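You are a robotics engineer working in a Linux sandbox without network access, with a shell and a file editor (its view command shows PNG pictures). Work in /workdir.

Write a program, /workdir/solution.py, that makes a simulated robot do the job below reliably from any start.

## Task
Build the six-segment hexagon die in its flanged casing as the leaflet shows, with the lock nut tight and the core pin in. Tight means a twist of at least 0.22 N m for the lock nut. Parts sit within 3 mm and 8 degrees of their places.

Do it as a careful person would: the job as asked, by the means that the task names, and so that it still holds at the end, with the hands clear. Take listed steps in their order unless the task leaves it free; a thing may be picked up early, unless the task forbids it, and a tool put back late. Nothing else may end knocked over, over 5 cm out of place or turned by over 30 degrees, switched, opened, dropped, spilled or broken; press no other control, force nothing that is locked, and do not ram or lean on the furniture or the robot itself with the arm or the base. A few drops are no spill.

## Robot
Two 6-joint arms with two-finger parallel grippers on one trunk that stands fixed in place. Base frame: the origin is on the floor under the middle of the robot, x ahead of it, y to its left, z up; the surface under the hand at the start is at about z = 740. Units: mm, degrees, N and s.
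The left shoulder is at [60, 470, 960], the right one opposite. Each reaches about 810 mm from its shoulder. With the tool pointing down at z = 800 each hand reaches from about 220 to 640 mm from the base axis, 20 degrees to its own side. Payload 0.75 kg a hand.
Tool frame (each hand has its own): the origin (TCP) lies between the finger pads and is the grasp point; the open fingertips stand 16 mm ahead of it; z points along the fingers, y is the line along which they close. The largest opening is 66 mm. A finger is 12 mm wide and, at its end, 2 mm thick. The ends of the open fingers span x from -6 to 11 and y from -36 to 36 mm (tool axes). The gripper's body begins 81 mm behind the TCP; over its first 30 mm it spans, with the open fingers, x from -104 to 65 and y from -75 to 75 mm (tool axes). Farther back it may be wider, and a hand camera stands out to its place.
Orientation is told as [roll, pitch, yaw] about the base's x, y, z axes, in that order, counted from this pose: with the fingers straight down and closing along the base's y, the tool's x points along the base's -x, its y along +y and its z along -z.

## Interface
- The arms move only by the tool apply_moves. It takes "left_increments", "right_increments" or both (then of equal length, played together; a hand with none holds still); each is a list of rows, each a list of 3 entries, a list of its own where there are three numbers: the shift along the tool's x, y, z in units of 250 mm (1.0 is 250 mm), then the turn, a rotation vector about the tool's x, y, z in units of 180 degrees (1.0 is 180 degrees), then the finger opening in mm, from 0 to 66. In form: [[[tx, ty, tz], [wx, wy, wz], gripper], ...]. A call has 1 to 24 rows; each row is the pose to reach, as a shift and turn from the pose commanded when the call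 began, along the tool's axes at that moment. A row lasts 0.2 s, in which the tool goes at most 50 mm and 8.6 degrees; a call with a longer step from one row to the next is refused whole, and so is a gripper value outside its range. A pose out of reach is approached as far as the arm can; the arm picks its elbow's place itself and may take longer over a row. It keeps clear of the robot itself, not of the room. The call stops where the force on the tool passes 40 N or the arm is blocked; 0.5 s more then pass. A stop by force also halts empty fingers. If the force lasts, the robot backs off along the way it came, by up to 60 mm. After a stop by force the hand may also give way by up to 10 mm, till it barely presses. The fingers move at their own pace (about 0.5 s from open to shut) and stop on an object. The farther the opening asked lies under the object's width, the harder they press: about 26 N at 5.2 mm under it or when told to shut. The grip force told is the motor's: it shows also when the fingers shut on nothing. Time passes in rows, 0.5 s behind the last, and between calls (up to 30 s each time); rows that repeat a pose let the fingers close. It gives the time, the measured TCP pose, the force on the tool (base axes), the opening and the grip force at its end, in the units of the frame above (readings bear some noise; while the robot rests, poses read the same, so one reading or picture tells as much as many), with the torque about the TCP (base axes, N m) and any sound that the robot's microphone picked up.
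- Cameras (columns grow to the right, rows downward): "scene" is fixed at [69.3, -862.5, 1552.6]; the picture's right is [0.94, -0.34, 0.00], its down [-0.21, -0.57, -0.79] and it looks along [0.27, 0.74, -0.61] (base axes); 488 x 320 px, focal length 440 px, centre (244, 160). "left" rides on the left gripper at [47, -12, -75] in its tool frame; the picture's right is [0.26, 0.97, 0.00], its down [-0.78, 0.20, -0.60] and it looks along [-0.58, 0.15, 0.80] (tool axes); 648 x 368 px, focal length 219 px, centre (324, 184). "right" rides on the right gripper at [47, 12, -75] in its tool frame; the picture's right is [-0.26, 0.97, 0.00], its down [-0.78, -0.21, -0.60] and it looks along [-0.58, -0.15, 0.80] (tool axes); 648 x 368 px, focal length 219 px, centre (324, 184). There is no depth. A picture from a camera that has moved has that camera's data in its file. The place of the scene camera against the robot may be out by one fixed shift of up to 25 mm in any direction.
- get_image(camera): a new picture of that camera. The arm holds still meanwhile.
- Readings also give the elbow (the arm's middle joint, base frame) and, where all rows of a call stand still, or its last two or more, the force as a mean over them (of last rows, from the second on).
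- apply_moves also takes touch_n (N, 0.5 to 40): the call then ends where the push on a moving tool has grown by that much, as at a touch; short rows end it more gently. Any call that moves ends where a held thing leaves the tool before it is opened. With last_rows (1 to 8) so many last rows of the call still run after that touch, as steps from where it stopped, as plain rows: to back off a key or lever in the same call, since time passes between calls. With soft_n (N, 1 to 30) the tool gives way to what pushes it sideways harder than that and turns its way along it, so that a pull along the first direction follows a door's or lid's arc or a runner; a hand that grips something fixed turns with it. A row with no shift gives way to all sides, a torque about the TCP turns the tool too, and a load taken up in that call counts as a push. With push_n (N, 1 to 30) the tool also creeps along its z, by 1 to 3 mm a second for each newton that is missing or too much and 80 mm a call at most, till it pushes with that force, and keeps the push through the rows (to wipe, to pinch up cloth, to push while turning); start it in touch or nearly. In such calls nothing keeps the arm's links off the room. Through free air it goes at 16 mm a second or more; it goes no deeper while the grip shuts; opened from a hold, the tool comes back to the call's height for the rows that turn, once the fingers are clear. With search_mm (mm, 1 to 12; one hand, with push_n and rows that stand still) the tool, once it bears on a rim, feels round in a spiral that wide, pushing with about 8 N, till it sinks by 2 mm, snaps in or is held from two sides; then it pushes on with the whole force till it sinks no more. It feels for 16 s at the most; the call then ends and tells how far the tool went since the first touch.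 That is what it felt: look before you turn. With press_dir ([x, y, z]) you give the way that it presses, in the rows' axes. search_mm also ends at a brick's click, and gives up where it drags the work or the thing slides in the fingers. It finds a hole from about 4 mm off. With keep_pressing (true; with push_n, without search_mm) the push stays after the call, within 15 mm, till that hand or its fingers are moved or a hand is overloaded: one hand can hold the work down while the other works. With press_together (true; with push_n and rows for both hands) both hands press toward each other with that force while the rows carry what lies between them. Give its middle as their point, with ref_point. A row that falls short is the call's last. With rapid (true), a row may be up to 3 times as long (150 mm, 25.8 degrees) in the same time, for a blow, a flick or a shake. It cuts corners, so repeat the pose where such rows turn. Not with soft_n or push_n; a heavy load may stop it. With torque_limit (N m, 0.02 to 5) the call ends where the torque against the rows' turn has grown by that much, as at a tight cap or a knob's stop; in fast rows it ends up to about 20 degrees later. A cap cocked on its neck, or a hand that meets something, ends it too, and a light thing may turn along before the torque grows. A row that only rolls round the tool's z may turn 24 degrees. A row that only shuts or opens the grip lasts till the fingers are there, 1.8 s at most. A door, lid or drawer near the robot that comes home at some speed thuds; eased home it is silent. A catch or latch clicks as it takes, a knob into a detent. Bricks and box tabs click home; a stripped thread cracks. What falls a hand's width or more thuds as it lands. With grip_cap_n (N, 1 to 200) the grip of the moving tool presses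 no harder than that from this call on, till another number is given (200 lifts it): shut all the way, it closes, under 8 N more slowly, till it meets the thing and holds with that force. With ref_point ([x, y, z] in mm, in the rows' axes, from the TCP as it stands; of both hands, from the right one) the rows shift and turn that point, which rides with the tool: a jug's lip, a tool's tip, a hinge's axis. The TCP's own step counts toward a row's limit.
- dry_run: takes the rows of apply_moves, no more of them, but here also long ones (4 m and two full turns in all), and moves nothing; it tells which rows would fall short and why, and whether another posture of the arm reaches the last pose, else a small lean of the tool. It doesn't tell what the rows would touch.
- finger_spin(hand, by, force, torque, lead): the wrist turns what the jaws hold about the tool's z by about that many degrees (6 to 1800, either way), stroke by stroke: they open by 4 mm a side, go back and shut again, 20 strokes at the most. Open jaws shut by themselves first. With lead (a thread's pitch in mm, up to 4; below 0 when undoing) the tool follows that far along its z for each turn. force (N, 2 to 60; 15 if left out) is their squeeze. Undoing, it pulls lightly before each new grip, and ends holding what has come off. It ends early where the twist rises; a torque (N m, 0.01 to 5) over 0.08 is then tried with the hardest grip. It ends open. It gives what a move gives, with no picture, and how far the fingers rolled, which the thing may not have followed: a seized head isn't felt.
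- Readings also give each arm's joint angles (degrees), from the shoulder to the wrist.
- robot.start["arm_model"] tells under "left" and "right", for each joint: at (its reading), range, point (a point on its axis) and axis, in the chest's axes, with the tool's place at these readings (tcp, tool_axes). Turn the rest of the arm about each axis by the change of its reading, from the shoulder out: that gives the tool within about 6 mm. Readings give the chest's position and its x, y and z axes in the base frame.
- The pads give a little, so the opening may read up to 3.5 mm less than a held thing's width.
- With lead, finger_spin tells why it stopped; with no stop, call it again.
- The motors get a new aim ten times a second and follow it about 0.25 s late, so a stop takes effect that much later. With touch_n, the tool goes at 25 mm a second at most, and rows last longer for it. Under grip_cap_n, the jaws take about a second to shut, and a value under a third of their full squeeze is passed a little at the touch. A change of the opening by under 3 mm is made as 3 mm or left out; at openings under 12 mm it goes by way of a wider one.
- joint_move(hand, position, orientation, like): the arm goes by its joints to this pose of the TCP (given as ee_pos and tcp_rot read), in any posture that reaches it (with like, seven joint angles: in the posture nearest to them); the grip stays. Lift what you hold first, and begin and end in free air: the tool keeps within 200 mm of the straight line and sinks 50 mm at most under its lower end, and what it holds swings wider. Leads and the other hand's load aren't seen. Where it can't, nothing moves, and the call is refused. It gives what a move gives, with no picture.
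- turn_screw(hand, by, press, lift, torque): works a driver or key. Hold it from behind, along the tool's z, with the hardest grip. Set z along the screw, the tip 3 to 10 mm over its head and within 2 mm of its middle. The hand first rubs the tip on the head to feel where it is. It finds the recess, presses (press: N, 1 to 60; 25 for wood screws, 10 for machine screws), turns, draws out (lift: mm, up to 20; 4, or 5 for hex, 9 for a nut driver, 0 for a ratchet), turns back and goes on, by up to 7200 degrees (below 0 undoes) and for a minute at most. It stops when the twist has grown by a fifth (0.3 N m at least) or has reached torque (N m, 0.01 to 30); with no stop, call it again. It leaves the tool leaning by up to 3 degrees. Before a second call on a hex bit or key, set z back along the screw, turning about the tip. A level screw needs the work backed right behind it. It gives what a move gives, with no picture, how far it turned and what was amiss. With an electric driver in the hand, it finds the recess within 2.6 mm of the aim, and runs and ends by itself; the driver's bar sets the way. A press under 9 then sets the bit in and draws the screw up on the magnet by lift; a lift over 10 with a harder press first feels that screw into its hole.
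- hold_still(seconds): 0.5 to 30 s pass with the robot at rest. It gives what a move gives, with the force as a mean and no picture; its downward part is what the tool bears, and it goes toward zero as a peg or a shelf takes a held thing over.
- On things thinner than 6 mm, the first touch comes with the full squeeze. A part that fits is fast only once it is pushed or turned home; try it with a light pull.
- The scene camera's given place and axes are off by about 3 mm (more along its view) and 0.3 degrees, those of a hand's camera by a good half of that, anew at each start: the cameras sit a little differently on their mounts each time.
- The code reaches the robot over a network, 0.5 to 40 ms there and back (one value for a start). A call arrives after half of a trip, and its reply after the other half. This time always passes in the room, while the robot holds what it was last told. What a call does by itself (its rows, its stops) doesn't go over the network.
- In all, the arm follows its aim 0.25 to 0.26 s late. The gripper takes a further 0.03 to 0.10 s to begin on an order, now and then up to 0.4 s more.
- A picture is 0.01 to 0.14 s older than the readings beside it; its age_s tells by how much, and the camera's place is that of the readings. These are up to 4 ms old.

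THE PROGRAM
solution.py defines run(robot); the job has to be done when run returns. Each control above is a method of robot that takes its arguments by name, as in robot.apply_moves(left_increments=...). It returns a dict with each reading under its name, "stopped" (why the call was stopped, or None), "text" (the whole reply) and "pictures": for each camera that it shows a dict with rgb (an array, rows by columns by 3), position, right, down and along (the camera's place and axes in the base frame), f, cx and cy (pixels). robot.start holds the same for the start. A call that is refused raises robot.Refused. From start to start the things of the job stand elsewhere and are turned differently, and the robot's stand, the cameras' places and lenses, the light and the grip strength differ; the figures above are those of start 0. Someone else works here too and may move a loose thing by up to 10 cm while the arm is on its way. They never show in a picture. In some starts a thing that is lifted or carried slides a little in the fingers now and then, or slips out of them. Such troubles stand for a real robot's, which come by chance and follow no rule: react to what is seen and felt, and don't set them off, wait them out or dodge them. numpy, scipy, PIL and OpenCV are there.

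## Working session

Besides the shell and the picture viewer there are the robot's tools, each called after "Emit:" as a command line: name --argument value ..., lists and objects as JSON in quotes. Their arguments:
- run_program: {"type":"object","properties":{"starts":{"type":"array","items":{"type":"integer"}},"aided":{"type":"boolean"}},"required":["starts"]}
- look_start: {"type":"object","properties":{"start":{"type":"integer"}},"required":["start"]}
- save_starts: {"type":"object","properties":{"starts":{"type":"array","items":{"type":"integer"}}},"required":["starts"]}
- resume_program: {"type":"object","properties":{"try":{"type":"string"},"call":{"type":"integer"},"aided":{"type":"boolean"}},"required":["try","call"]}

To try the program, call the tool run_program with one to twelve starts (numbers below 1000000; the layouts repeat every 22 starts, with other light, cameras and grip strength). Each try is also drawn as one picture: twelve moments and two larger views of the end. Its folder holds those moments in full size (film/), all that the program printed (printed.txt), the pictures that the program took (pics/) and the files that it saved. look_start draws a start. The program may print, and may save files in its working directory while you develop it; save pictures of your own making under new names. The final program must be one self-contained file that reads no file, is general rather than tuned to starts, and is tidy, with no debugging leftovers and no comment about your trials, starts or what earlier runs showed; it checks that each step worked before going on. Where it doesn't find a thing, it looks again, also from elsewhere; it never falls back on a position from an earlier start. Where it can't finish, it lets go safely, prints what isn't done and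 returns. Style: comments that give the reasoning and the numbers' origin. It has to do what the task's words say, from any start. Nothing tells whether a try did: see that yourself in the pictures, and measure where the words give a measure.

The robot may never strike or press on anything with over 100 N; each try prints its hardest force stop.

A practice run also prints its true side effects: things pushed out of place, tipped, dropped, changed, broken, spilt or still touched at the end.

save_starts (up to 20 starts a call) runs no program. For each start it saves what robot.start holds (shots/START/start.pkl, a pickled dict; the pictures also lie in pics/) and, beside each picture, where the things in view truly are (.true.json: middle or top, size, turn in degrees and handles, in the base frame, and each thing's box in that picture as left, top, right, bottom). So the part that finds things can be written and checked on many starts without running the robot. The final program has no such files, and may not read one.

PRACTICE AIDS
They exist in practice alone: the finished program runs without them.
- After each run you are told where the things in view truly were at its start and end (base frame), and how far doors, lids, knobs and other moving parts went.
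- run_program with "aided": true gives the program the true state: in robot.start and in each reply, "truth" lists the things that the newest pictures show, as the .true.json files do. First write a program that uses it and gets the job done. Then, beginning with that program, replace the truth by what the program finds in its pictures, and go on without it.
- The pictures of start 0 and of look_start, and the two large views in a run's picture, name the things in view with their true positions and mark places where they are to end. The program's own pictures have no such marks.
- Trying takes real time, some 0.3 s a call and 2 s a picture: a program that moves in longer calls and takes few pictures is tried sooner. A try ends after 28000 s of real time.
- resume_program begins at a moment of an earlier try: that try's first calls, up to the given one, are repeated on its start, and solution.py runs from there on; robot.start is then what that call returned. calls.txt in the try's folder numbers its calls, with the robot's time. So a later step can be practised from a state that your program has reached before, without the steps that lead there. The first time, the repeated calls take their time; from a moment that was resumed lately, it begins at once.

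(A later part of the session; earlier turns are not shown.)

```bash
cd /workdir && cat src/10_base.py src/20_arm.py
```

```text
"""Builds the six-segment hexagon die: casing, ejector, segments, clamp ring, lock nut, core pin.

Units are mm and degrees; poses are 4 x 4 matrices, in the base frame unless said otherwise.
"""
import copy
import functools

import cv2
import numpy as np
from scipy.ndimage import maximum_filter, minimum_filter
from scipy.optimize import least_squares
from scipy.spatial import ConvexHull
from scipy.spatial.transform import Rotation

TABLE = 740.0                       # height of the bench, from the robot's description
UP = np.array([0.0, 0.0, 1.0])
DOWN = np.diag([-1.0, 1.0, -1.0])   # the tool's axes at roll = pitch = yaw = 0
RAD = np.pi / 180
norm = np.linalg.norm


class Trouble(Exception):
    """A step did not work; the caller may try it again."""


# ---------------------------------------------------------------------------- geometry

def rot(vector):
    return Rotation.from_rotvec(np.asarray(vector, float) * RAD).as_matrix()


def rotvec(R):
    return Rotation.from_matrix(R).as_rotvec() / RAD


def about(axis, angle):
    """Turn about the x, y or z axis (0, 1, 2), for one angle or many."""
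    c, s = np.cos(angle * RAD), np.sin(angle * RAD)
    i, j = (axis + 1) % 3, (axis + 2) % 3
    R = np.zeros(np.shape(angle) + (3, 3))
    R[..., axis, axis], R[..., i, i], R[..., i, j], R[..., j, i], R[..., j, j] = 1, c, -s, s, c
    return R


def pose(p=(0, 0, 0), R=None):
    T = np.eye(4)
    T[:3, 3] = p
    if R is not None:
        T[:3, :3] = R
    return T


def inverse(T):
    return pose(-T[:3, :3].T @ T[:3, 3], T[:3, :3].T)


def apply(T, points):
    return np.asarray(points, float) @ T[:3, :3].T + T[:3, 3]


def step_pose(x):
    """The pose of a shift x[:3] and a rotation vector x[3:]."""
    return pose(x[:3], rot(x[3:]))


def pose_step(T):
    return np.r_[T[:3, 3], rotvec(T[:3, :3])]


def raised(T, height):
    return pose(height * UP) @ T


def wrap(angle, period=360.0):
    return (angle + period / 2) % period - period / 2


def heading(vector):
    return np.arctan2(vector[..., 1], vector[..., 0]) / RAD


def off_line(points, a, b):
    """The level distance of points from the line between a and b; any of the three may be many."""
    p, line = (points - a)[..., :2], (b - a)[..., :2]
    share = np.clip((p * line).sum(-1) / ((line * line).sum(-1) + 1e-9), 0, 1)
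    return norm(p - share[..., None] * line, axis=-1)


def grid(low, high, step):
    """Shifts over a level rectangle."""
    x, y = np.meshgrid(np.arange(low[0], high[0] + 1e-6, step), np.arange(low[1], high[1] + 1e-6, step), indexing="ij")
    return np.stack([x, y, 0 * x], -1)


def outline_of(points):
    return ConvexHull(points[:, :2]).equations


def inside(outline, points):
    """How far inside a convex outline these points lie, seen from above."""
    return -(points[..., :2] @ outline[:, :2].T + outline[:, 2]).max(-1)


def lies(T):
    return bool(abs(T[2, 2]) < .7)


def tool_axes(yaw, lean=0.0):
    """Fingers down and turned by yaw; lean swings them about their closing line, ahead if positive."""
    return about(2, yaw) @ about(1, -lean) @ DOWN


# ---------------------------------------------------------------------------- the arms

LINK_TO_TOOL = np.array([[0.0, 0, 1], [0, 1, 0], [-1, 0, 0]])
UPPER_ARM_KINK = 11.31              # the elbow stands 60 mm ahead of the 300 mm upper arm
# How far the true arm may differ from its readings (one standard deviation): six joint offsets,
# the shoulder's shift and tilt, two link lengths, the droop of three joints per metre of lever,
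# and the hand's shift and turn.
ARM_SPREAD = np.array([2, 2, 2, 4, 3, 2, 6, 6, 6, .4, .4, 2, 2, 1.5, 1.5, 1, 2, 2, 2, .3, .3, .3])
# Joint friction as a dead band, measured by rocking the joints: its half width, how far gravity
# shifts its middle per metre of lever, and the scatter of a joint's resting place.
SLACK = np.array([.3, .85, .25, .12, .12, .3])
SAG = np.array([0, 2.3, 2.2, 0, 0, 0])
SCATTER = np.array([.1, .15, .25, .12, .22, .12])


class Arm:
    """One arm: its kinematics, what has been learned about their errors, and its moves.

    Joint friction acts as a dead band: a joint comes to rest `slack` short of its aim, around
    a `sag` that gravity sets. Every aim is corrected for both, and each free move refines them.
    """

    def __init__(self, robot, name):
        self.robot, self.name = robot, name
        self.side = 1 if name == "left" else -1
        model = robot.start["arm_model"][name]
        points = np.array(model["point"])
        self.shoulder = points[1] + robot.start["chest position"]
        self.links = (norm(points[3] - points[1]), norm(points[5] - points[3]),
                      norm(model["tcp"] - points[5]))
        self.limits = np.array(model["range"])[[0, 1, 3, 4, 5, 6]]
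        self.errors, self.wobble = np.zeros(len(ARM_SPREAD)), np.zeros(6)
        self.slack, self.extra_sag = SLACK.copy(), np.zeros(6)
        self.doubt = np.array([np.diag([.1 + s / 7, k / 3]) ** 2 for s, k in zip(SAG, SLACK)])     # of those two
        self.grip, self.held = 66.0, None
        self.q = np.array(model["at"])[[0, 1, 3, 4, 5, 6]] * [-self.side, 1, 1, -self.side, 1, -self.side]
        self.read(robot.start)
        self.aim = self.q.copy()
        camera = robot.start["pictures"][name]
        self.mount = inverse(self.forward(self.q)) @ camera_pose(camera)

    # -- kinematics; the left arm's mirrored joints are counted like the right arm's

    def forward(self, q, stretch=(0, 0)):
        upper, fore, hand = self.links
        a, b = (q[1] + UPPER_ARM_KINK) * RAD, (q[1] + q[2]) * RAD
        upper, fore = upper + stretch[0], fore + stretch[1]
        waist = about(2, q[0])
        wrist = waist @ [upper * np.sin(a) + fore * np.sin(b), 0, upper * np.cos(a) + fore * np.cos(b)]
        R = waist @ about(1, q[1] + q[2] - 90) @ about(0, q[3]) @ about(1, q[4]) @ about(0, q[5])
        return pose(self.shoulder + wrist + hand * R[:, 0], R @ LINK_TO_TOOL)

    def solve(self, T, stretch=(0, 0)):
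        """Joint angles for a pose or many, elbow up; beyond reach the arm just points there."""
        upper, fore, hand = self.links + np.r_[stretch, 0]
        w = T[..., :3, 3] - hand * T[..., :3, 2] - self.shoulder
        bend = np.arccos(np.clip(((w * w).sum(-1) - upper ** 2 - fore ** 2) / (2 * upper * fore), -1, 1))
        a = np.arctan2(norm(w[..., :2], axis=-1), w[..., 2]) - np.arctan2(fore * np.sin(bend), upper + fore * np.cos(bend))
        R = about(1, 90 - (a + bend) / RAD) @ about(2, -heading(w)) @ T[..., :3, :3] @ LINK_TO_TOOL.T
        wrist = (np.arctan2(R[..., 1, 0], -R[..., 2, 0]), np.arccos(np.clip(R[..., 0, 0], -1, 1)),
                 np.arctan2(R[..., 0, 1], R[..., 0, 2]))
        return np.stack([heading(w) * RAD, a, bend, *wrist], -1) / RAD + [0, -UPPER_ARM_KINK, UPPER_ARM_KINK, 0, 0, 0]

    def levers(self, q):
        """How far the tool stands out from the joints that bear it, in metres."""
        upper, fore, hand = np.sin(np.array([q[..., 1] + UPPER_ARM_KINK, q[..., 1] + q[..., 2], q[..., [1, 2, 4]].sum(-1)]) * RAD)
        a, b, c = upper * self.links[0], fore * self.links[1], hand * self.links[2]
        return np.stack([0 * a, a + b + c, b + c, 0 * a, c, 0 * a], -1) / 1000

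    def sag(self, q):
        return SAG * self.levers(q) + self.extra_sag

    def flaws(self, errors=None, wobble=None):
        """The errors, as the shoulder's step, joint offsets, droops, longer links and the hand's step."""
        e = self.errors if errors is None else errors
        tilt = about(0, e[9]) @ about(1, e[10])
        hand = e[16:22] + (self.wobble if wobble is None else wobble)
        return (pose(self.shoulder + e[6:9] - tilt @ self.shoulder, tilt), e[:6], np.array([0, e[13], e[14], 0, e[15], 0]),
                e[11:13], pose(hand[:3], about(0, hand[3]) @ about(1, hand[4]) @ about(2, hand[5])))

    def true_pose(self, q=None, errors=None, wobble=None):
        """Where the tool truly is at these joint readings."""
        q = self.q if q is None else q
        shoulder, offsets, droops, longer, hand = self.flaws(errors, wobble)
        return shoulder @ self.forward(q + offsets + droops * self.levers(q), longer) @ hand

    def readings(self, T):
        """The joint readings at which the tool truly is at T, and the strain: the distance from the
        shoulder to the wrist, which is infinite where the joints can't go."""
        shoulder, offsets, droops, longer, hand = self.flaws()
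        q = bent = self.solve(inverse(shoulder) @ T @ inverse(hand), longer)
        for _ in range(3):
            q = bent - offsets - droops * self.levers(q)
        bend = np.maximum(np.minimum(q, bent)[..., 2] - UPPER_ARM_KINK, 0) * RAD
        strain = np.hypot(self.links[0] + self.links[1] * np.cos(bend), self.links[1] * np.sin(bend))
        inside = (q > self.limits[:, 0] + 5) & (q < self.limits[:, 1] - [5, 2, 5, 5, 5, 5])
        return q, np.where(inside.all(-1) & (q[..., 4] > 12), strain, np.inf)

    def joints_for(self, T, spare=2.0):
        """Those readings, or None if T can't be reached with so much to spare."""
        q, strain = self.readings(T)
        return q if strain < self.links[0] + self.links[1] - spare else None

    # -- moves

    def read(self, reply):
        self.reply = reply
        R = Rotation.from_euler("xyz", reply[self.name + "_tcp_rot"], degrees=True).as_matrix() @ DOWN
        q = self.solve(pose(reply[self.name + "_ee_pos"], R))
        self.q = self.q + wrap(q - self.q)
        self.q[5] = -self.side * reply[self.name + "_joint angles"][6] + wrap(
            q[5] + self.side * reply[self.name + "_joint angles"][6])
        self.opening = reply[self.name + "_opening"]

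    def resync(self):
        """Give the arm a known aim again, where it stands; needed after a call that changed the aim."""
        self.aim = self.q - self.sag(self.q)
        T = self.forward(self.aim)
        angles = Rotation.from_matrix(T[:3, :3] @ DOWN).as_euler("xyz", degrees=True)
        try:
            self.read(self.robot.joint_move(hand=self.name, position=T[:3, 3].tolist(), orientation=angles.tolist()))
        except self.robot.Refused:
            pass                    # The aim is then off by the dead band at most, which `sag` takes up.

    def play(self, rows, **options):
        try:
            self.read(self.robot.apply_moves(**{self.name + "_increments": rows}, **options))
        except self.robot.Refused as refusal:
            self.resync()
            raise Trouble("the %s arm's move was refused (%s)" % (self.name, refusal))
        return self.reply

    def send(self, aims):
        """Play these joint aims, one to a row; a step too long for a row is split."""
        poses, last = [], self.aim
        for aim in aims:
            step = pose_step(inverse(self.forward(last)) @ self.forward(aim))
            n = int(max(norm(step[:3]) / 46, norm(step[3:]) / 8.2)) + 1
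            poses += [self.forward(last + (aim - last) * (k + 1) / n) for k in range(n)]
            last = aim
        origin = self.forward(self.aim)
        for i in range(0, len(poses), 20):      # 20 rows turn by less than half a circle
            steps = [pose_step(inverse(origin) @ T) for T in poses[i:i + 20]]
            rows = [[(s[:3] / 250).tolist(), (s[3:] / 180).tolist(), float(self.grip)] for s in steps]
            reply = self.play(rows)
            origin = poses[i + len(rows) - 1]
            if reply["stopped"] or "short by" in reply["text"]:
                self.resync()
                raise Trouble("the %s arm's move ended early (%s)" % (self.name, reply["stopped"] or "fell short"))
        self.aim = last

    def follow(self, path, free=True):
        """Lead the joints through these readings, each aim set beyond its dead band.

        The last aim lies in the middle of the band, so that the joints don't creep on. `free`
        says that the tool touches nothing, so that what is missing at the end is the joints' own doing.
        """
        start, last, way, aims = self.q, self.q, np.zeros(6), []
        for q in path:
            moving = np.abs(q - last) > .02
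            way = np.where(moving, np.sign(q - last), way)
            last = np.where(moving, q, last)
            aims.append(last - self.sag(last) + way * self.slack)
        self.send(aims + [aims[-1], last - self.sag(last)])
        self.doubt[:, 0, 0] += (.02 + .03 * SAG) ** 2 * (.3 + norm((last - start)[:5]) / 5)
        for j in np.flatnonzero(free & (way != 0) & (np.abs(self.q - start) > .1)):
            h = np.array([1, -way[j]])      # a Kalman filter for the joint's sag and slack
            gain = self.doubt[j] @ h / (h @ self.doubt[j] @ h + SCATTER[j] ** 2)
            self.doubt[j] -= np.outer(gain, h @ self.doubt[j])
            self.extra_sag[j] += gain[0] * (self.q - last)[j]
            self.slack[j] = np.clip(self.slack[j] + gain[1] * (self.q - last)[j], .03, 2)

    def line(self, start, goal, speed=200.0):
        """Joint readings, one to a row, for a straight move that eases out so that the joints don't coast."""
        A, B = self.forward(start), self.forward(goal)
        swing = np.arccos(np.clip(A[:3, 2] @ B[:3, 2], -1, 1)) / RAD
        roll = abs((goal - start) @ [-1, 0, 0, 0, 0, 1])
        rows = max(norm(B[:3, 3] - A[:3, 3]) / (.2 * speed), np.hypot(swing, roll) / 7.5)
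        n = 3
        while True:
            pace = np.minimum(np.minimum(.5 * np.arange(1, n + 1), 12 / speed * np.arange(n, 0, -1) ** 2), 1)
            if pace.sum() >= rows:
                break
            n += 1
        path = []
        for f in np.cumsum(pace) / pace.sum():
            # The roll is led as a joint, so it never takes the way through its end stop.
            z = (1 - f) * A[:3, 2] + f * B[:3, 2]
            z /= norm(z)
            y = np.cross(z, [1, 0, 0]) if abs(z[0]) < .8 else np.cross(z, [0, 1, 0])
            y /= norm(y)
            q = self.solve(pose((1 - f) * A[:3, 3] + f * B[:3, 3], np.c_[np.cross(y, z), y, z]))
            q[5] = (1 - f) * start[5] + f * goal[5]
            path.append(q)
        return path

    def move(self, T, speed=200.0, free=True):
        """Go straight to the true pose T."""
        goal = self.joints_for(T)
        if goal is None:
            raise Trouble("out of the %s arm's reach" % self.name)
        self.follow(self.line(self.q, goal, speed), free)

    def miss(self, T):
        """The shift and turn that lead from the tool's true pose to T."""
        now = self.true_pose()
        return np.r_[T[:3, 3] - now[:3, 3], rotvec(T[:3, :3] @ now[:3, :3].T)]

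    def settle(self, T, within=1.0, tries=3, free=True):
        """Creep closer to T. Every move scatters by about a millimetre, so it may take a few."""
        for k in range(tries):
            miss, enough = self.miss(T), within * (1 + k / 5)
            if norm(miss[:2]) < enough and abs(miss[2]) < 1.3 * enough and norm(miss[3:]) < .6 + enough / 2:
                return
            self.move(T, 30, free)

    def fingers(self, opening):
        self.grip = opening
        self.send([self.aim] * 4)

    def roll(self, by, rate, **options):
        """Turns the wrist by `rate` degrees a row; still rows before that let a push build up.
        Gives the torque against tightening at the end, or None after a stop. The aim is lost."""
        angles = np.sign(by) * np.clip((np.arange(round(abs(by) / rate) + 5) - 2) * rate, 0, abs(by))
        rows = [[[0, 0, 0], [0, 0, float(angle) / 180], float(self.grip)] for angle in angles]
        reply = self.play(rows, **options)
        return None if reply["stopped"] else reply[self.name + "_torque"][2]


def camera_pose(picture):
    axes = np.c_[picture["right"], picture["down"], picture["along"]]
    return pose(picture["position"], Rotation.from_matrix(axes).as_matrix())
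```

```bash
cd /workdir && cat src/90_job.py
```

```text
# ---------------------------------------------------------------------------- the job

THREAD_START, NUT_HOME, PITCH = 32.0, 26.0, 2.0     # the nut's foot where the thread takes and when tight
# Where each part is put in the casing (height of its foot), in the leaflet's order.
SEATS = {"ejector": HOLE_FLOOR, "segment": POCKET_FLOOR, "ring": BOSS_TOP, "nut": THREAD_START, "pin": HOLE_FLOOR}
LANE = 53.0                         # the flange's radius and 7 mm
DIE_TOP = 50.0                      # of the seated segments and the ring
TWIST, LEAST_TWIST = .29, .24       # N m: aimed at, and accepted; the task asks for 0.22
MOST_TROUBLES = 30
# A part's way in, as heights in the casing: where its foot is clear of all, the rim it has to pass, and
# the floor for the fingertips. Then how far outward of its seat it comes down, how far it is swayed
# if it catches, and by how much the fingers open.
WAY_IN = {
    "ejector": (BOSS_TOP - 8, POCKET_FLOOR, BOSS_TOP + 1.5, 0, 3, 8),
    "segment": (DIE_TOP, BOSS_TOP, DIE_TOP + .3, 7, 2, 5),
    "ring": (DIE_TOP, DIE_TOP, BOSS_TOP + 1.5, 0, 3, 12),
    "nut": (DIE_TOP, DIE_TOP, 0, 0, 0, 12),
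    "pin": (56, 46, 56, 0, 0, 12),
}
# How to put down a part that can't be stood up yet, and the cost of that. A segment comes nearer to
# standing on its inner face; let go on a sharp edge, it falls onto a flank.
LAID = {"ejector": [(LYING["ejector"][0], 6)],
        "segment": [(LYING["segment"][0], 6), (laid("segment", 10.6, 90), 14)],
        "pin": [(laid("pin", height, roll, tilt), cost) for roll in (0, 180)
                for height, tilt, cost in ((4.9, 86.8, 6), (20, 60, 30))]}


class Job(Hands):
    """The leaflet's steps."""

    def __init__(self, robot):
        super().__init__(robot)
        self.surveys = 0
        self.twist = 0.0                # that the lock nut has been seen to bear
        self.idle = [.07]               # torque readings while it ran freely: the wrist's own friction

    @property
    def casing(self):
        return self.scene.of_kind("casing")[0]

    def loose(self, kind):
        return [thing for thing in self.scene.of_kind(kind) if thing.parent is None]

    def built(self, kind):
        return [thing for thing in self.scene.of_kind(kind) if isinstance(thing.parent, Thing)]

    def to_do(self):
        steps = [kind for kind in SEATS if len(self.built(kind)) < WANTED[kind]]
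        if self.twist < LEAST_TWIST:
            steps.insert(len(steps) - ("pin" in steps), "tight nut")
        return steps

    def seats(self, kind, anywhere=False):
        """The poses in the casing that the next part of this kind may take."""
        if kind != "segment":
            return [pose(SEATS[kind] * UP, about(2, yaw)) for yaw in range(0, 360, SHAPES[kind].period or 20)]
        seats = [pose(SEATS[kind] * UP, about(2, yaw)) @ pose([SEGMENT_SEAT, 0, 0]) for yaw in range(0, 360, 60)]
        taken = [any(norm((t.local - seat)[:2, 3]) < 6 for t in self.built(kind)) for seat in seats]
        # Next to one that is in, so that only the last goes between two others.
        return [seat for k, seat in enumerate(seats) if not taken[k] and (
            anywhere or not any(taken) or taken[k - 1] or taken[(k + 1) % 6])]

    def builders(self):
        """The arms that reach the casing well enough to build in it."""
        strains = [self.strain(arm, self.casing.middle(), 70) for arm in self.arms]
        return [arm for arm, strain in zip(self.arms, strains) if strain <= max(LIMIT, min(strains))]

    def best_plan(self, things, places, purpose):
        """The cheapest (thing, arm, grip, place), or None. Either end of a lying part may become
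        its top, and any side of the standing pin its front."""
        plans = []
        for thing in things:
            T = thing.local
            if thing.kind == "pin":
                alike = [T @ pose(R=about(2, yaw)) for yaw in range(10, 180, 10) if thing.perched or not lies(T)]
            else:
                alike = [T @ pose(thing.shape.height * UP, about(0, 180))] * bool(T[2, 2] < .95 and thing.kind != "nut")
            for thing.local in [T] + alike:
                plan = self.plan(thing, places, purpose)
                plans += [(plan[0], thing, thing.local, plan[1:])] if plan else []
            thing.local = T
        if plans:
            _, thing, T, plan = min(plans, key=lambda plan: plan[0])
            if T is not thing.local:
                self.scene.put(thing, T)
            return (thing, *plan)

    # -- making ready

    def good_spots(self, arm, thing, lying, allowed):
        """A few (spot, cost) to put a part. It should be well inside the mat, with room round it, where
        a builder can take it upright. Lying, it needs room for a leaning gripper, and reach from all sides."""
        spots, gaps = self.free_spots(thing, thing.shape.radius + 14)
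        strain = np.min([self.strain(builder, spots) for builder in self.builders()], axis=0)
        own, way = self.strain(arm, spots), norm((spots - thing.middle())[:, :2], axis=1)
        cost = np.maximum(strain - COMFORT + 10, 0) / 12 + 8 * (strain > STRETCH - 14) + np.maximum(own - COMFORT, 0) / 40
        cost += np.maximum(25 - gaps, 0) / 15 + np.maximum(70 - inside(self.mat, spots), 0) / 30 + way / 300
        cost += lying * (np.maximum(own - 470, 0) / 40 + np.maximum(60 - gaps, 0) / 20)
        usable, best = allowed(spots) & ((way > 25) | (thing.parent is arm)), []
        for spot, cost in sorted(zip(spots[usable], cost[usable]), key=lambda pair: pair[1]):
            if len(best) < 10 and all(norm(spot - other) > 20 for other, _ in best):
                best.append((spot, cost))
        return best

    def stations(self, arm, thing, allowed=lambda spots: True):
        """Poses to put a part down in, and their costs."""
        rests = [(np.eye(4), 0)] * (thing.kind != "pin")
        if lies(thing.pose()) or thing.perched or thing.parent or thing.kind == "pin":
            rests += LAID.get(thing.kind, [])
        places, costs = [], []
        for rest, extra in rests:
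            for spot, cost in self.good_spots(arm, thing, lies(rest), allowed):
                shoulder = min((builder.shoulder for builder in self.builders()), key=lambda point: norm(point - spot))
                for yaw in range(0, 360, 20):
                    # To be stood up, a part is taken from its top end, so that should face the arm.
                    askew = abs(wrap(yaw - heading(shoulder - spot), 360 if thing.kind == "pin" else 180))
                    places.append(raised(standing(*spot[:2], yaw) @ rest, 3 * lies(rest)))
                    costs.append(cost + extra + lies(rest) * askew / 40)
        return np.reshape(places, (-1, 4, 4)), np.array(costs)

    def carry(self, thing, allowed):
        """Takes a part to a better place or posture, if there is a way."""
        plan = self.best_plan([thing], {arm: self.stations(arm, thing, allowed) for arm in self.arms}, "carry")
        if plan:
            _, arm, grip, place = plan
            self.pick(arm, thing, grip)
            self.set_down(arm, place)
        return bool(plan)

    def drag(self, thing, allowed):
        """Slides a lying part out of a corner to where there is room to turn it, if there is a way."""
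        here = thing.middle() * [1, 1, 0] + TABLE * UP
        rims = np.concatenate([apply(t.local, t.shape.points[::6]) for t in self.scene.things if t.parent is None and t is not thing])
        needed = np.minimum(norm((rims - here)[:, :2], axis=1) - 3, thing.shape.radius + 10)

        def open_way(spots):
            return allowed(spots) & (norm(spots - here, axis=1) < 130) & (off_line(rims, here, spots[:, None]) > needed).all(1)

        places = {}
        for arm in self.arms:
            spots = self.good_spots(arm, thing, True, open_way)
            places[arm] = np.reshape([pose(spot - here) @ thing.local for spot, _ in spots], (-1, 4, 4)), [c for _, c in spots]
        plan = self.plan(thing, places, "slide")
        if plan:
            self.slide(plan[1], thing, *plan[2:])
        return bool(plan)

    def shift(self, things, allowed=lambda spots: True):
        """Moves the first of these parts that can be moved. If none can, a neighbour makes room."""
        near = [t for t in self.scene.things if t.kind in SEATS and t.parent is None and t not in things
                and norm(t.middle() - things[0].middle()) < 110]
        near.sort(key=lambda t: norm(t.middle() - things[0].middle()) + 100 * (t.kind == "pin"))
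        for thing in things + near:
            if self.carry(thing, allowed) or lies(thing.local) and not thing.perched and self.drag(thing, allowed):
                return True
        raise Trouble("no way to take hold of the " + things[0].kind)

    def place_casing(self, for_both=False):
        """Step 1: the casing has to stand where an upright hand reaches it. It is too heavy to lift, so it is
        slid there, once the parts in its way have been moved. If the way is free, it may later be slid
        to where both hands reach it, so that parts need not be passed across. Tells if there was a way."""
        casing, here = self.casing, self.casing.local[:3, 3]
        spots = grid((290, -320), (560, 340), 10).reshape(-1, 3) + TABLE * UP
        strain = np.sort([self.strain(arm, spots, 70) for arm in self.arms], axis=0)[int(for_both)]
        cost = norm(spots - here, axis=1) / 60 + np.maximum(strain - COMFORT + 15, 0) / 8
        cost += 100 * ((strain > LIMIT - 8) | (inside(self.mat, spots) < 50))
        in_way = {}
        for thing in self.scene.things:
            if thing.parent is None and thing is not casing:
                rim = apply(thing.local, thing.shape.points[::8])[:, None]
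                in_way[thing] = (off_line(rim, here, spots) < np.minimum(LANE, off_line(rim, here, here) - 1)).any(0)
                cost += in_way[thing] * (100 if for_both or thing.kind in ("block", "pin") else 2)
                cost += np.maximum(LANE + 20 - off_line(rim, spots, spots).min(0), 0) / 20
        best = cost.argmin()
        blockers = [thing for thing in in_way if in_way[thing][best]]
        if cost[best] > 100:
            return False
        if blockers:
            return self.shift(blockers, lambda free: off_line(free, here, spots[best]) > LANE + blockers[0].shape.radius + 12)
        if self.built("nut"):
            self.slide_die(spots[best] - here)
            return True
        place = pose(spots[best] - here) @ casing.local
        plan = self.plan(casing, dict.fromkeys(self.arms, (place[None], np.zeros(1))), "slide")
        if plan:
            self.slide(plan[1], casing, *plan[2:])
        return bool(plan)

    # -- building

    def tool_for(self, arm, seat, height, outward=0.0):
        """The tool's pose that holds the part over its seat, with its foot at this height in the casing."""
        T = self.casing.pose() @ seat @ pose([outward, 0, height - seat[2, 3]]) @ inverse(arm.held.local)
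        if arm.held.shape.period == 0:      # a round part's own turn is of no account
            axis = self.casing.pose() @ pose(height * UP)
            T = axis @ pose(R=about(2, wrap(arm.yaw - heading(T[:3, 1])))) @ inverse(axis) @ T
        return T

    def sight(self, arm, turn=8):
        """One picture gives both the part in the fingers and the casing, so the arm's errors drop out."""
        view, casing = self.look(arm), self.casing
        if arm.held:
            self.fit_held(view, .06)
        for thing in self.scene.things:
            if thing.parent is casing:
                self.scene.put(thing, thing.seat, casing, SEATED + [0, 0, .8 * (thing.kind == "nut"), 0, 0, 0])
        if self.scene.track([view], casing, [.7, .7, 0, 0, 0, 1], turn) < THERE:
            self.forget(casing)
            raise Trouble("the casing is not where it was")
        return view

    def sink(self, arm, T, sway=0.0):
        """Lowers the part to T. Where it lands on a rim, it is rubbed round lightly till it drops in.
        The soft arm skids outward as it presses, so the aim leads the tool by as much as it lagged before."""
        aim, turns = T, np.arange(1, 13) * 2 * np.pi / 10
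        arm.move(T, 15, free=False)
        for radius in (.8, 1.4, 2, 2.6, 1.4):
            self.check_hold(arm)
            short, lag = -arm.miss(T)[2], arm.miss(aim)[:3]
            if short < 2:
                return True
            if lag[2] > -2:
                aim, radius = T, 0
            else:                       # 5 mm below the touch, the arm presses with about 3 N
                aim = pose(short * UP + np.clip(lag * 5 / -lag[2], -5, 4)) @ T
            path = [pose(radius * np.array([np.cos(a), np.sin(a), 0])) @ aim @ pose(R=about(2, sway * np.sin(2.5 * a)))
                    for a in turns if radius] + [aim] * 2
            arm.follow([q for q in map(arm.joints_for, path) if q is not None], free=False)
        return -arm.miss(T)[2] < 2

    def insert(self, arm, seat, clear, rim, floor, outward, sway):
        """Leads the part in from the height `clear` over the `rim`, till it is home or the fingertips
        are down at `floor`."""
        arm.yaw = heading((self.casing.pose() @ seat @ inverse(arm.held.local))[:3, 1])
        for _ in range(4):
            self.examine(arm, self.tool_for(arm, seat, clear + 10, outward))
            self.travel(arm, self.tool_for(arm, seat, clear + 10, outward))
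            self.sight(arm)
            arm.move(self.tool_for(arm, seat, clear + 4, outward), 30)
            self.sight(arm)
            tip = apply(inverse(arm.held.local), FEELER[:2])[:, 2].min()
            end = max(seat[2, 3] + 1, floor - tip)
            if outward:
                arm.settle(self.tool_for(arm, seat, clear + 4, outward), 1.5)
                arm.move(self.tool_for(arm, seat, rim + 3, outward), 30, free=False)
                arm.move(self.tool_for(arm, seat, rim + 3, -.5), 15, free=False)
                arm.settle(self.tool_for(arm, seat, rim + 3, -.5), 1.6, 2, free=False)
            else:
                arm.settle(self.tool_for(arm, seat, rim + 3), .7, 4)
            if self.sink(arm, self.tool_for(arm, seat, max(end, rim - 6)), sway) and (
                    end >= rim - 6 or self.sink(arm, self.tool_for(arm, seat, end), sway)):
                return
            arm.move(self.tool_for(arm, seat, rim + 3), 20, free=False)
            arm.move(self.tool_for(arm, seat, clear + 8, outward), 30, free=False)
        arm.held.seat = None
        raise Trouble("the %s does not go in" % arm.held.kind)

    def let_go(self, arm, play):
        self.release(arm, arm.held.seat, self.casing, play)
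        arm.move(raised(arm.true_pose(), 22), 40, free=False)

    def over_seat(self, arm, seat, height):
        """The upright tool, as it would hold a segment in this seat, with the fingertips at this height."""
        T = self.casing.pose() @ seat
        tools = [pinch(apply(T, (height - POCKET_FLOOR) * UP), heading(T[:3, 0]) + flip, 0, FEELER[:2].mean(0)) for flip in (0, 180)]
        return min(tools, key=lambda T: abs(arm.readings(T)[0][5] - arm.q[5]) + 999 * (arm.joints_for(T) is None))

    def feel(self, arm, seat):
        """Presses on a segment's seat with the shut fingers, and tells how far what is in it stands proud.
        A segment that is wedged drops home when it is rubbed."""
        def tool(height):
            return self.over_seat(arm, seat @ pose([1, 0, 0]), DIE_TOP + height)

        if norm(arm.miss(tool(20))[:3]) > 15:
            self.travel(arm, tool(25))
            self.sight(arm)
        arm.fingers(0)
        arm.move(tool(10), 40, free=False)
        arm.settle(tool(10), 1.5, 2)
        for _ in range(3):
            arm.move(tool(-5), 20, free=False)
            proud = -arm.miss(tool(0))[2]
            if proud < 1.8:
                break
            self.sink(arm, tool(0), 6)
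        arm.move(tool(20), 40, free=False)
        return proud

    def check_segment(self, arm, thing):
        """A segment that stays wedged is drawn out again, to be put in anew."""
        proud = self.feel(arm, thing.seat)
        if proud < -2.7:
            self.forget(thing)
            raise Trouble("the segment is not in its seat")
        if proud > 4:
            T = self.over_seat(arm, thing.seat, DIE_TOP + max(proud - 7, .5))
            self.scene.put(thing, raised(thing.seat, proud), self.casing, SEATED)
            arm.fingers(22)
            arm.move(T, 20, free=False)
            arm.fingers(0)
            self.attach(arm, thing, Grip(inverse(thing.pose()) @ T, 12, 0))
            arm.width = HOLDS["segment"][1] - 1.3
            arm.move(raised(T, 36 - proud), 20, free=False)
            raise Trouble("the segment was wedged")

    def shows_in_seat(self, arm, thing, least):
        arm.fingers(max(arm.grip, 45))
        return self.scene.support([self.sight(arm)], thing) > least

    def build(self, kind):
        """Takes up a part of this kind to build it in, or else brings one to where that can be done from."""
        seats = np.array([self.casing.pose() @ seat for seat in self.seats(kind)])
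        things = sorted(self.loose(kind), key=lambda t: (not lies(t.local), norm(t.middle() - self.casing.middle())))
        plan = self.best_plan(things, dict.fromkeys(self.builders(), (seats, np.zeros(len(seats)))), "build")
        if plan is None:
            others = [arm for arm in self.arms if arm not in self.builders()]
            across = any(self.strain(arm, t.middle()) < self.strain(self.builders()[0], t.middle()) for arm in others for t in things)
            return across and self.place_casing(for_both=True) or self.shift(things)
        thing, arm, grip, place = plan
        seat = inverse(self.casing.pose()) @ place
        self.pick(arm, thing, grip)
        thing.seat = seat
        self.build_in(arm, thing)

    def build_in(self, arm, thing):
        *heights, play = WAY_IN[thing.kind]
        self.insert(arm, thing.seat, *heights)
        self.let_go(arm, play)
        if thing.kind == "segment":
            self.check_segment(arm, thing)
        elif not self.shows_in_seat(arm, thing, THERE):
            self.forget(thing)
            raise Trouble("the %s is not in its seat" % thing.kind)

    def fell_on(self, kind, near):
        """Whether a lost part turns up on one of the larger things near by. It may have dropped into its seat."""
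        bases = [t for t in self.scene.things if t.parent is None and t.kind in ("casing", "block", "nut", "ring")]
        for base in sorted(bases, key=lambda t: norm(t.middle() - near))[:2]:
            seats = self.seats(kind, anywhere=True) if base.kind == "casing" and kind == self.to_do()[0] else []
            poses = [base.pose() @ seat for seat in seats[:1 if kind in ("nut", "pin") else 6]]
            thing = norm(base.middle() - near) < base.shape.radius + 50 and self.find_perched(kind, base, poses)
            for seat, T in zip(seats, poses) if thing else []:
                if norm(apply(T, thing.shape.middle) - thing.middle()) < 2.5 and abs(thing.local[2, 2]) > .99:
                    thing.seat, thing.perched = seat, False
                    self.scene.put(thing, seat, base, SEATED)
                    if kind == "segment":
                        self.check_segment(self.builders()[0], thing)
                    break
            if thing:
                return True
        return False

    # -- the lock nut

    def grip_nut(self, arm, nut, roll):
        """Takes the nut on the wrist's axis, with the wrist at this angle."""
        def tool():
            T = self.casing.pose() @ pose((nut.seat[2, 3] + HOLDS["nut"][3] + PAD[2]) * UP, DOWN)
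            return T @ pose(R=about(2, roll - arm.readings(T)[0][5]))

        arm.fingers(66)
        if norm(arm.miss(tool())[:3]) > 6:
            self.travel(arm, raised(tool(), 24))
            self.sight(arm)
            arm.settle(raised(tool(), 24), 1.5)
        arm.move(tool(), 60, free=False)
        arm.settle(tool(), .8, 4)
        arm.fingers(0)
        if abs(arm.opening + 1 - HOLDS["nut"][1]) > 3:
            raise Trouble("the fingers did not get round the nut")

    def leave_nut(self, arm, nut, turned):
        """Lets go without turning back. The casing has gone with the hand, and may have turned."""
        self.scene.put(self.casing, pose((arm.true_pose()[:3, 3] - nut.middle()) * [1, 1, 0]) @ self.casing.local)
        arm.fingers(66)
        arm.resync()
        nut.seat = pose(np.clip(nut.seat[2, 3] - PITCH * turned / 360, NUT_HOME, THREAD_START) * UP)
        self.sight(arm, 40)

    def screw(self):
        """Runs the nut down stroke by stroke till the torque rises, then tightens it."""
        nut = self.built("nut")[0]
        arm = min(self.builders(), key=lambda arm: arm not in self.busy)
        for _ in range(9):              # it takes five
            self.grip_nut(arm, nut, -114)
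            torque = arm.roll(228, 12, push_n=6, torque_limit=.15)
            stiff = torque is None or torque > .25
            self.idle += [torque] * (not stiff)
            self.leave_nut(arm, nut, arm.q[5] + 114)
            if stiff and nut.local[2, 3] < NUT_HOME + 1.5:
                return self.tighten(arm, nut)
            if stiff:                   # a cocked nut is backed off, to take the thread anew
                self.grip_nut(arm, nut, 114)
                arm.roll(-228, 12, push_n=4)
                self.leave_nut(arm, nut, -228)
        raise Trouble("the nut does not go down")

    def tighten(self, arm, nut):
        """Only the table's friction holds the casing: 0.19 N m, and 0.011 more for each newton of push.
        But the push also eats into the pads' hold; 0.3 of the grip's force leaves enough for the twist.
        No stop on torque is used here, since the wrist swings back after one and loosens the nut."""
        twists = []
        for _ in range(3):
            self.grip_nut(arm, nut, -60)
            push = float(np.clip(.3 * arm.reply[arm.name + "_grasp_force"], 6, 10))
            twists += [(arm.roll(by, 2, push_n=push) or 0) - np.median(self.idle) for by in (18, 8)]
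            self.twist = np.mean(sorted(twists)[-2:])       # one reading is only good to 0.03
            self.leave_nut(arm, nut, 0)
            if self.twist > TWIST:
                break
        if self.twist < LEAST_TWIST:
            raise Trouble("the nut is not tight")

    def slide_die(self, shift):
        """With the nut on, the casing is slid by the nut. That may loosen it, so it is tightened anew."""
        nut, arm = self.built("nut")[0], self.builders()[0]
        self.grip_nut(arm, nut, 0)
        self.twist = 0.0
        try:
            self.haul(arm, shift + 2 * UP)
        finally:
            self.leave_nut(arm, nut, 0)
        self.tighten(arm, nut)

    # -- the whole

    def seek(self, kind, near=None):
        """Looks for a part: first round where it was, then all over the bench from ever new viewpoints."""
        if near is not None and (self.search(kind, self.look_at(near, 190, (0, 55, -55)), near[:2] - 140, near[:2] + 140)
                                 or kind != "casing" and self.fell_on(kind, near)):
            return
        self.surveys += 1
        if not self.search(kind, self.survey((0, 25, -15, 12)[self.surveys % 4]), *BENCH):
            raise Trouble("can't find the " + kind)

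    def free_hand(self, arm):
        """Puts a part that is still held on the table, in any way that the present grip allows."""
        thing = arm.held
        arm.move(self.over(arm, arm.true_pose(), self.tops(thing.middle(), thing.middle(), 30)), 40, free=False)
        self.fit_held(self.look(arm))
        places, costs = self.stations(arm, thing)
        costs = costs + self.ease(arm, places @ inverse(thing.local))
        for k in np.argsort(costs)[:np.isfinite(costs).sum()]:
            if self.clearance(places[k] @ inverse(thing.local), min(round(arm.width) + 18, 66), thing) > 8:
                return self.set_down(arm, places[k])
        raise Trouble("no place to put the %s down" % thing.kind)

    def check_hands(self):
        """After a trouble: notes a part that has left the fingers, and opens fingers that hold nothing."""
        for arm in self.arms:
            if arm.held and arm.opening < arm.width - 3:
                self.forget(arm.held)
                arm.held = None
            if arm.grip < 10 and not arm.held:
                arm.fingers(min(arm.opening + 16, 66))
                arm.resync()
        return next((arm for arm in self.arms if arm.held), None)

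    def step(self, troubles):
        """Does what comes next. Each step starts from what is known then, so any may be tried again."""
        holder, step = self.check_hands(), self.to_do()[0]
        if holder and (holder.held.seat is None or troubles > 2 or self.lost and holder.held.kind == "nut"):
            self.free_hand(holder)
        elif self.lost:
            self.seek(*self.lost.pop())
        elif holder:
            self.build_in(holder, holder.held)
        elif any(thing.perched for thing in self.scene.things):
            self.shift([thing for thing in self.scene.things if thing.perched])
        elif "casing" in self.missing():
            self.seek("casing")
        elif step == "tight nut":
            self.screw()
        elif not self.loose(step):
            self.seek(step)
        elif self.strain(self.builders()[0], self.casing.middle(), 70) < LIMIT + 10 * (step != "ejector") or not self.place_casing():
            self.build(step)

    def leave(self):
        """Puts down what is still held, and lifts the hands clear."""
        def rise(arm):
            arm.move(self.over(arm, arm.true_pose(), TABLE + 180))

        for action in [self.free_hand] * 2 + [rise] * 2:
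            for arm in list(self.busy):
                try:
                    if self.check_hands() is arm or action is rise:
                        action(arm)
                except Trouble as trouble:
                    print("Trouble:", trouble)

    def run(self):
        troubles = in_a_row = 0
        for _ in range(90):             # a job without troubles takes 12 to 22 steps
            if not self.to_do() or in_a_row > 5 or troubles > MOST_TROUBLES:
                break
            try:
                self.step(in_a_row) if self.leaflet is not None else self.get_bearings()
                in_a_row = 0
            except Trouble as trouble:
                troubles, in_a_row = troubles + 1, in_a_row + 1
                print("Trouble:", trouble)
        self.leave()
        print("Not done: " + ", ".join(self.to_do()) if self.to_do() else
              "The die is built; the nut bore %.2f N m." % self.twist)


def run(robot):
    Job(robot).run()
```

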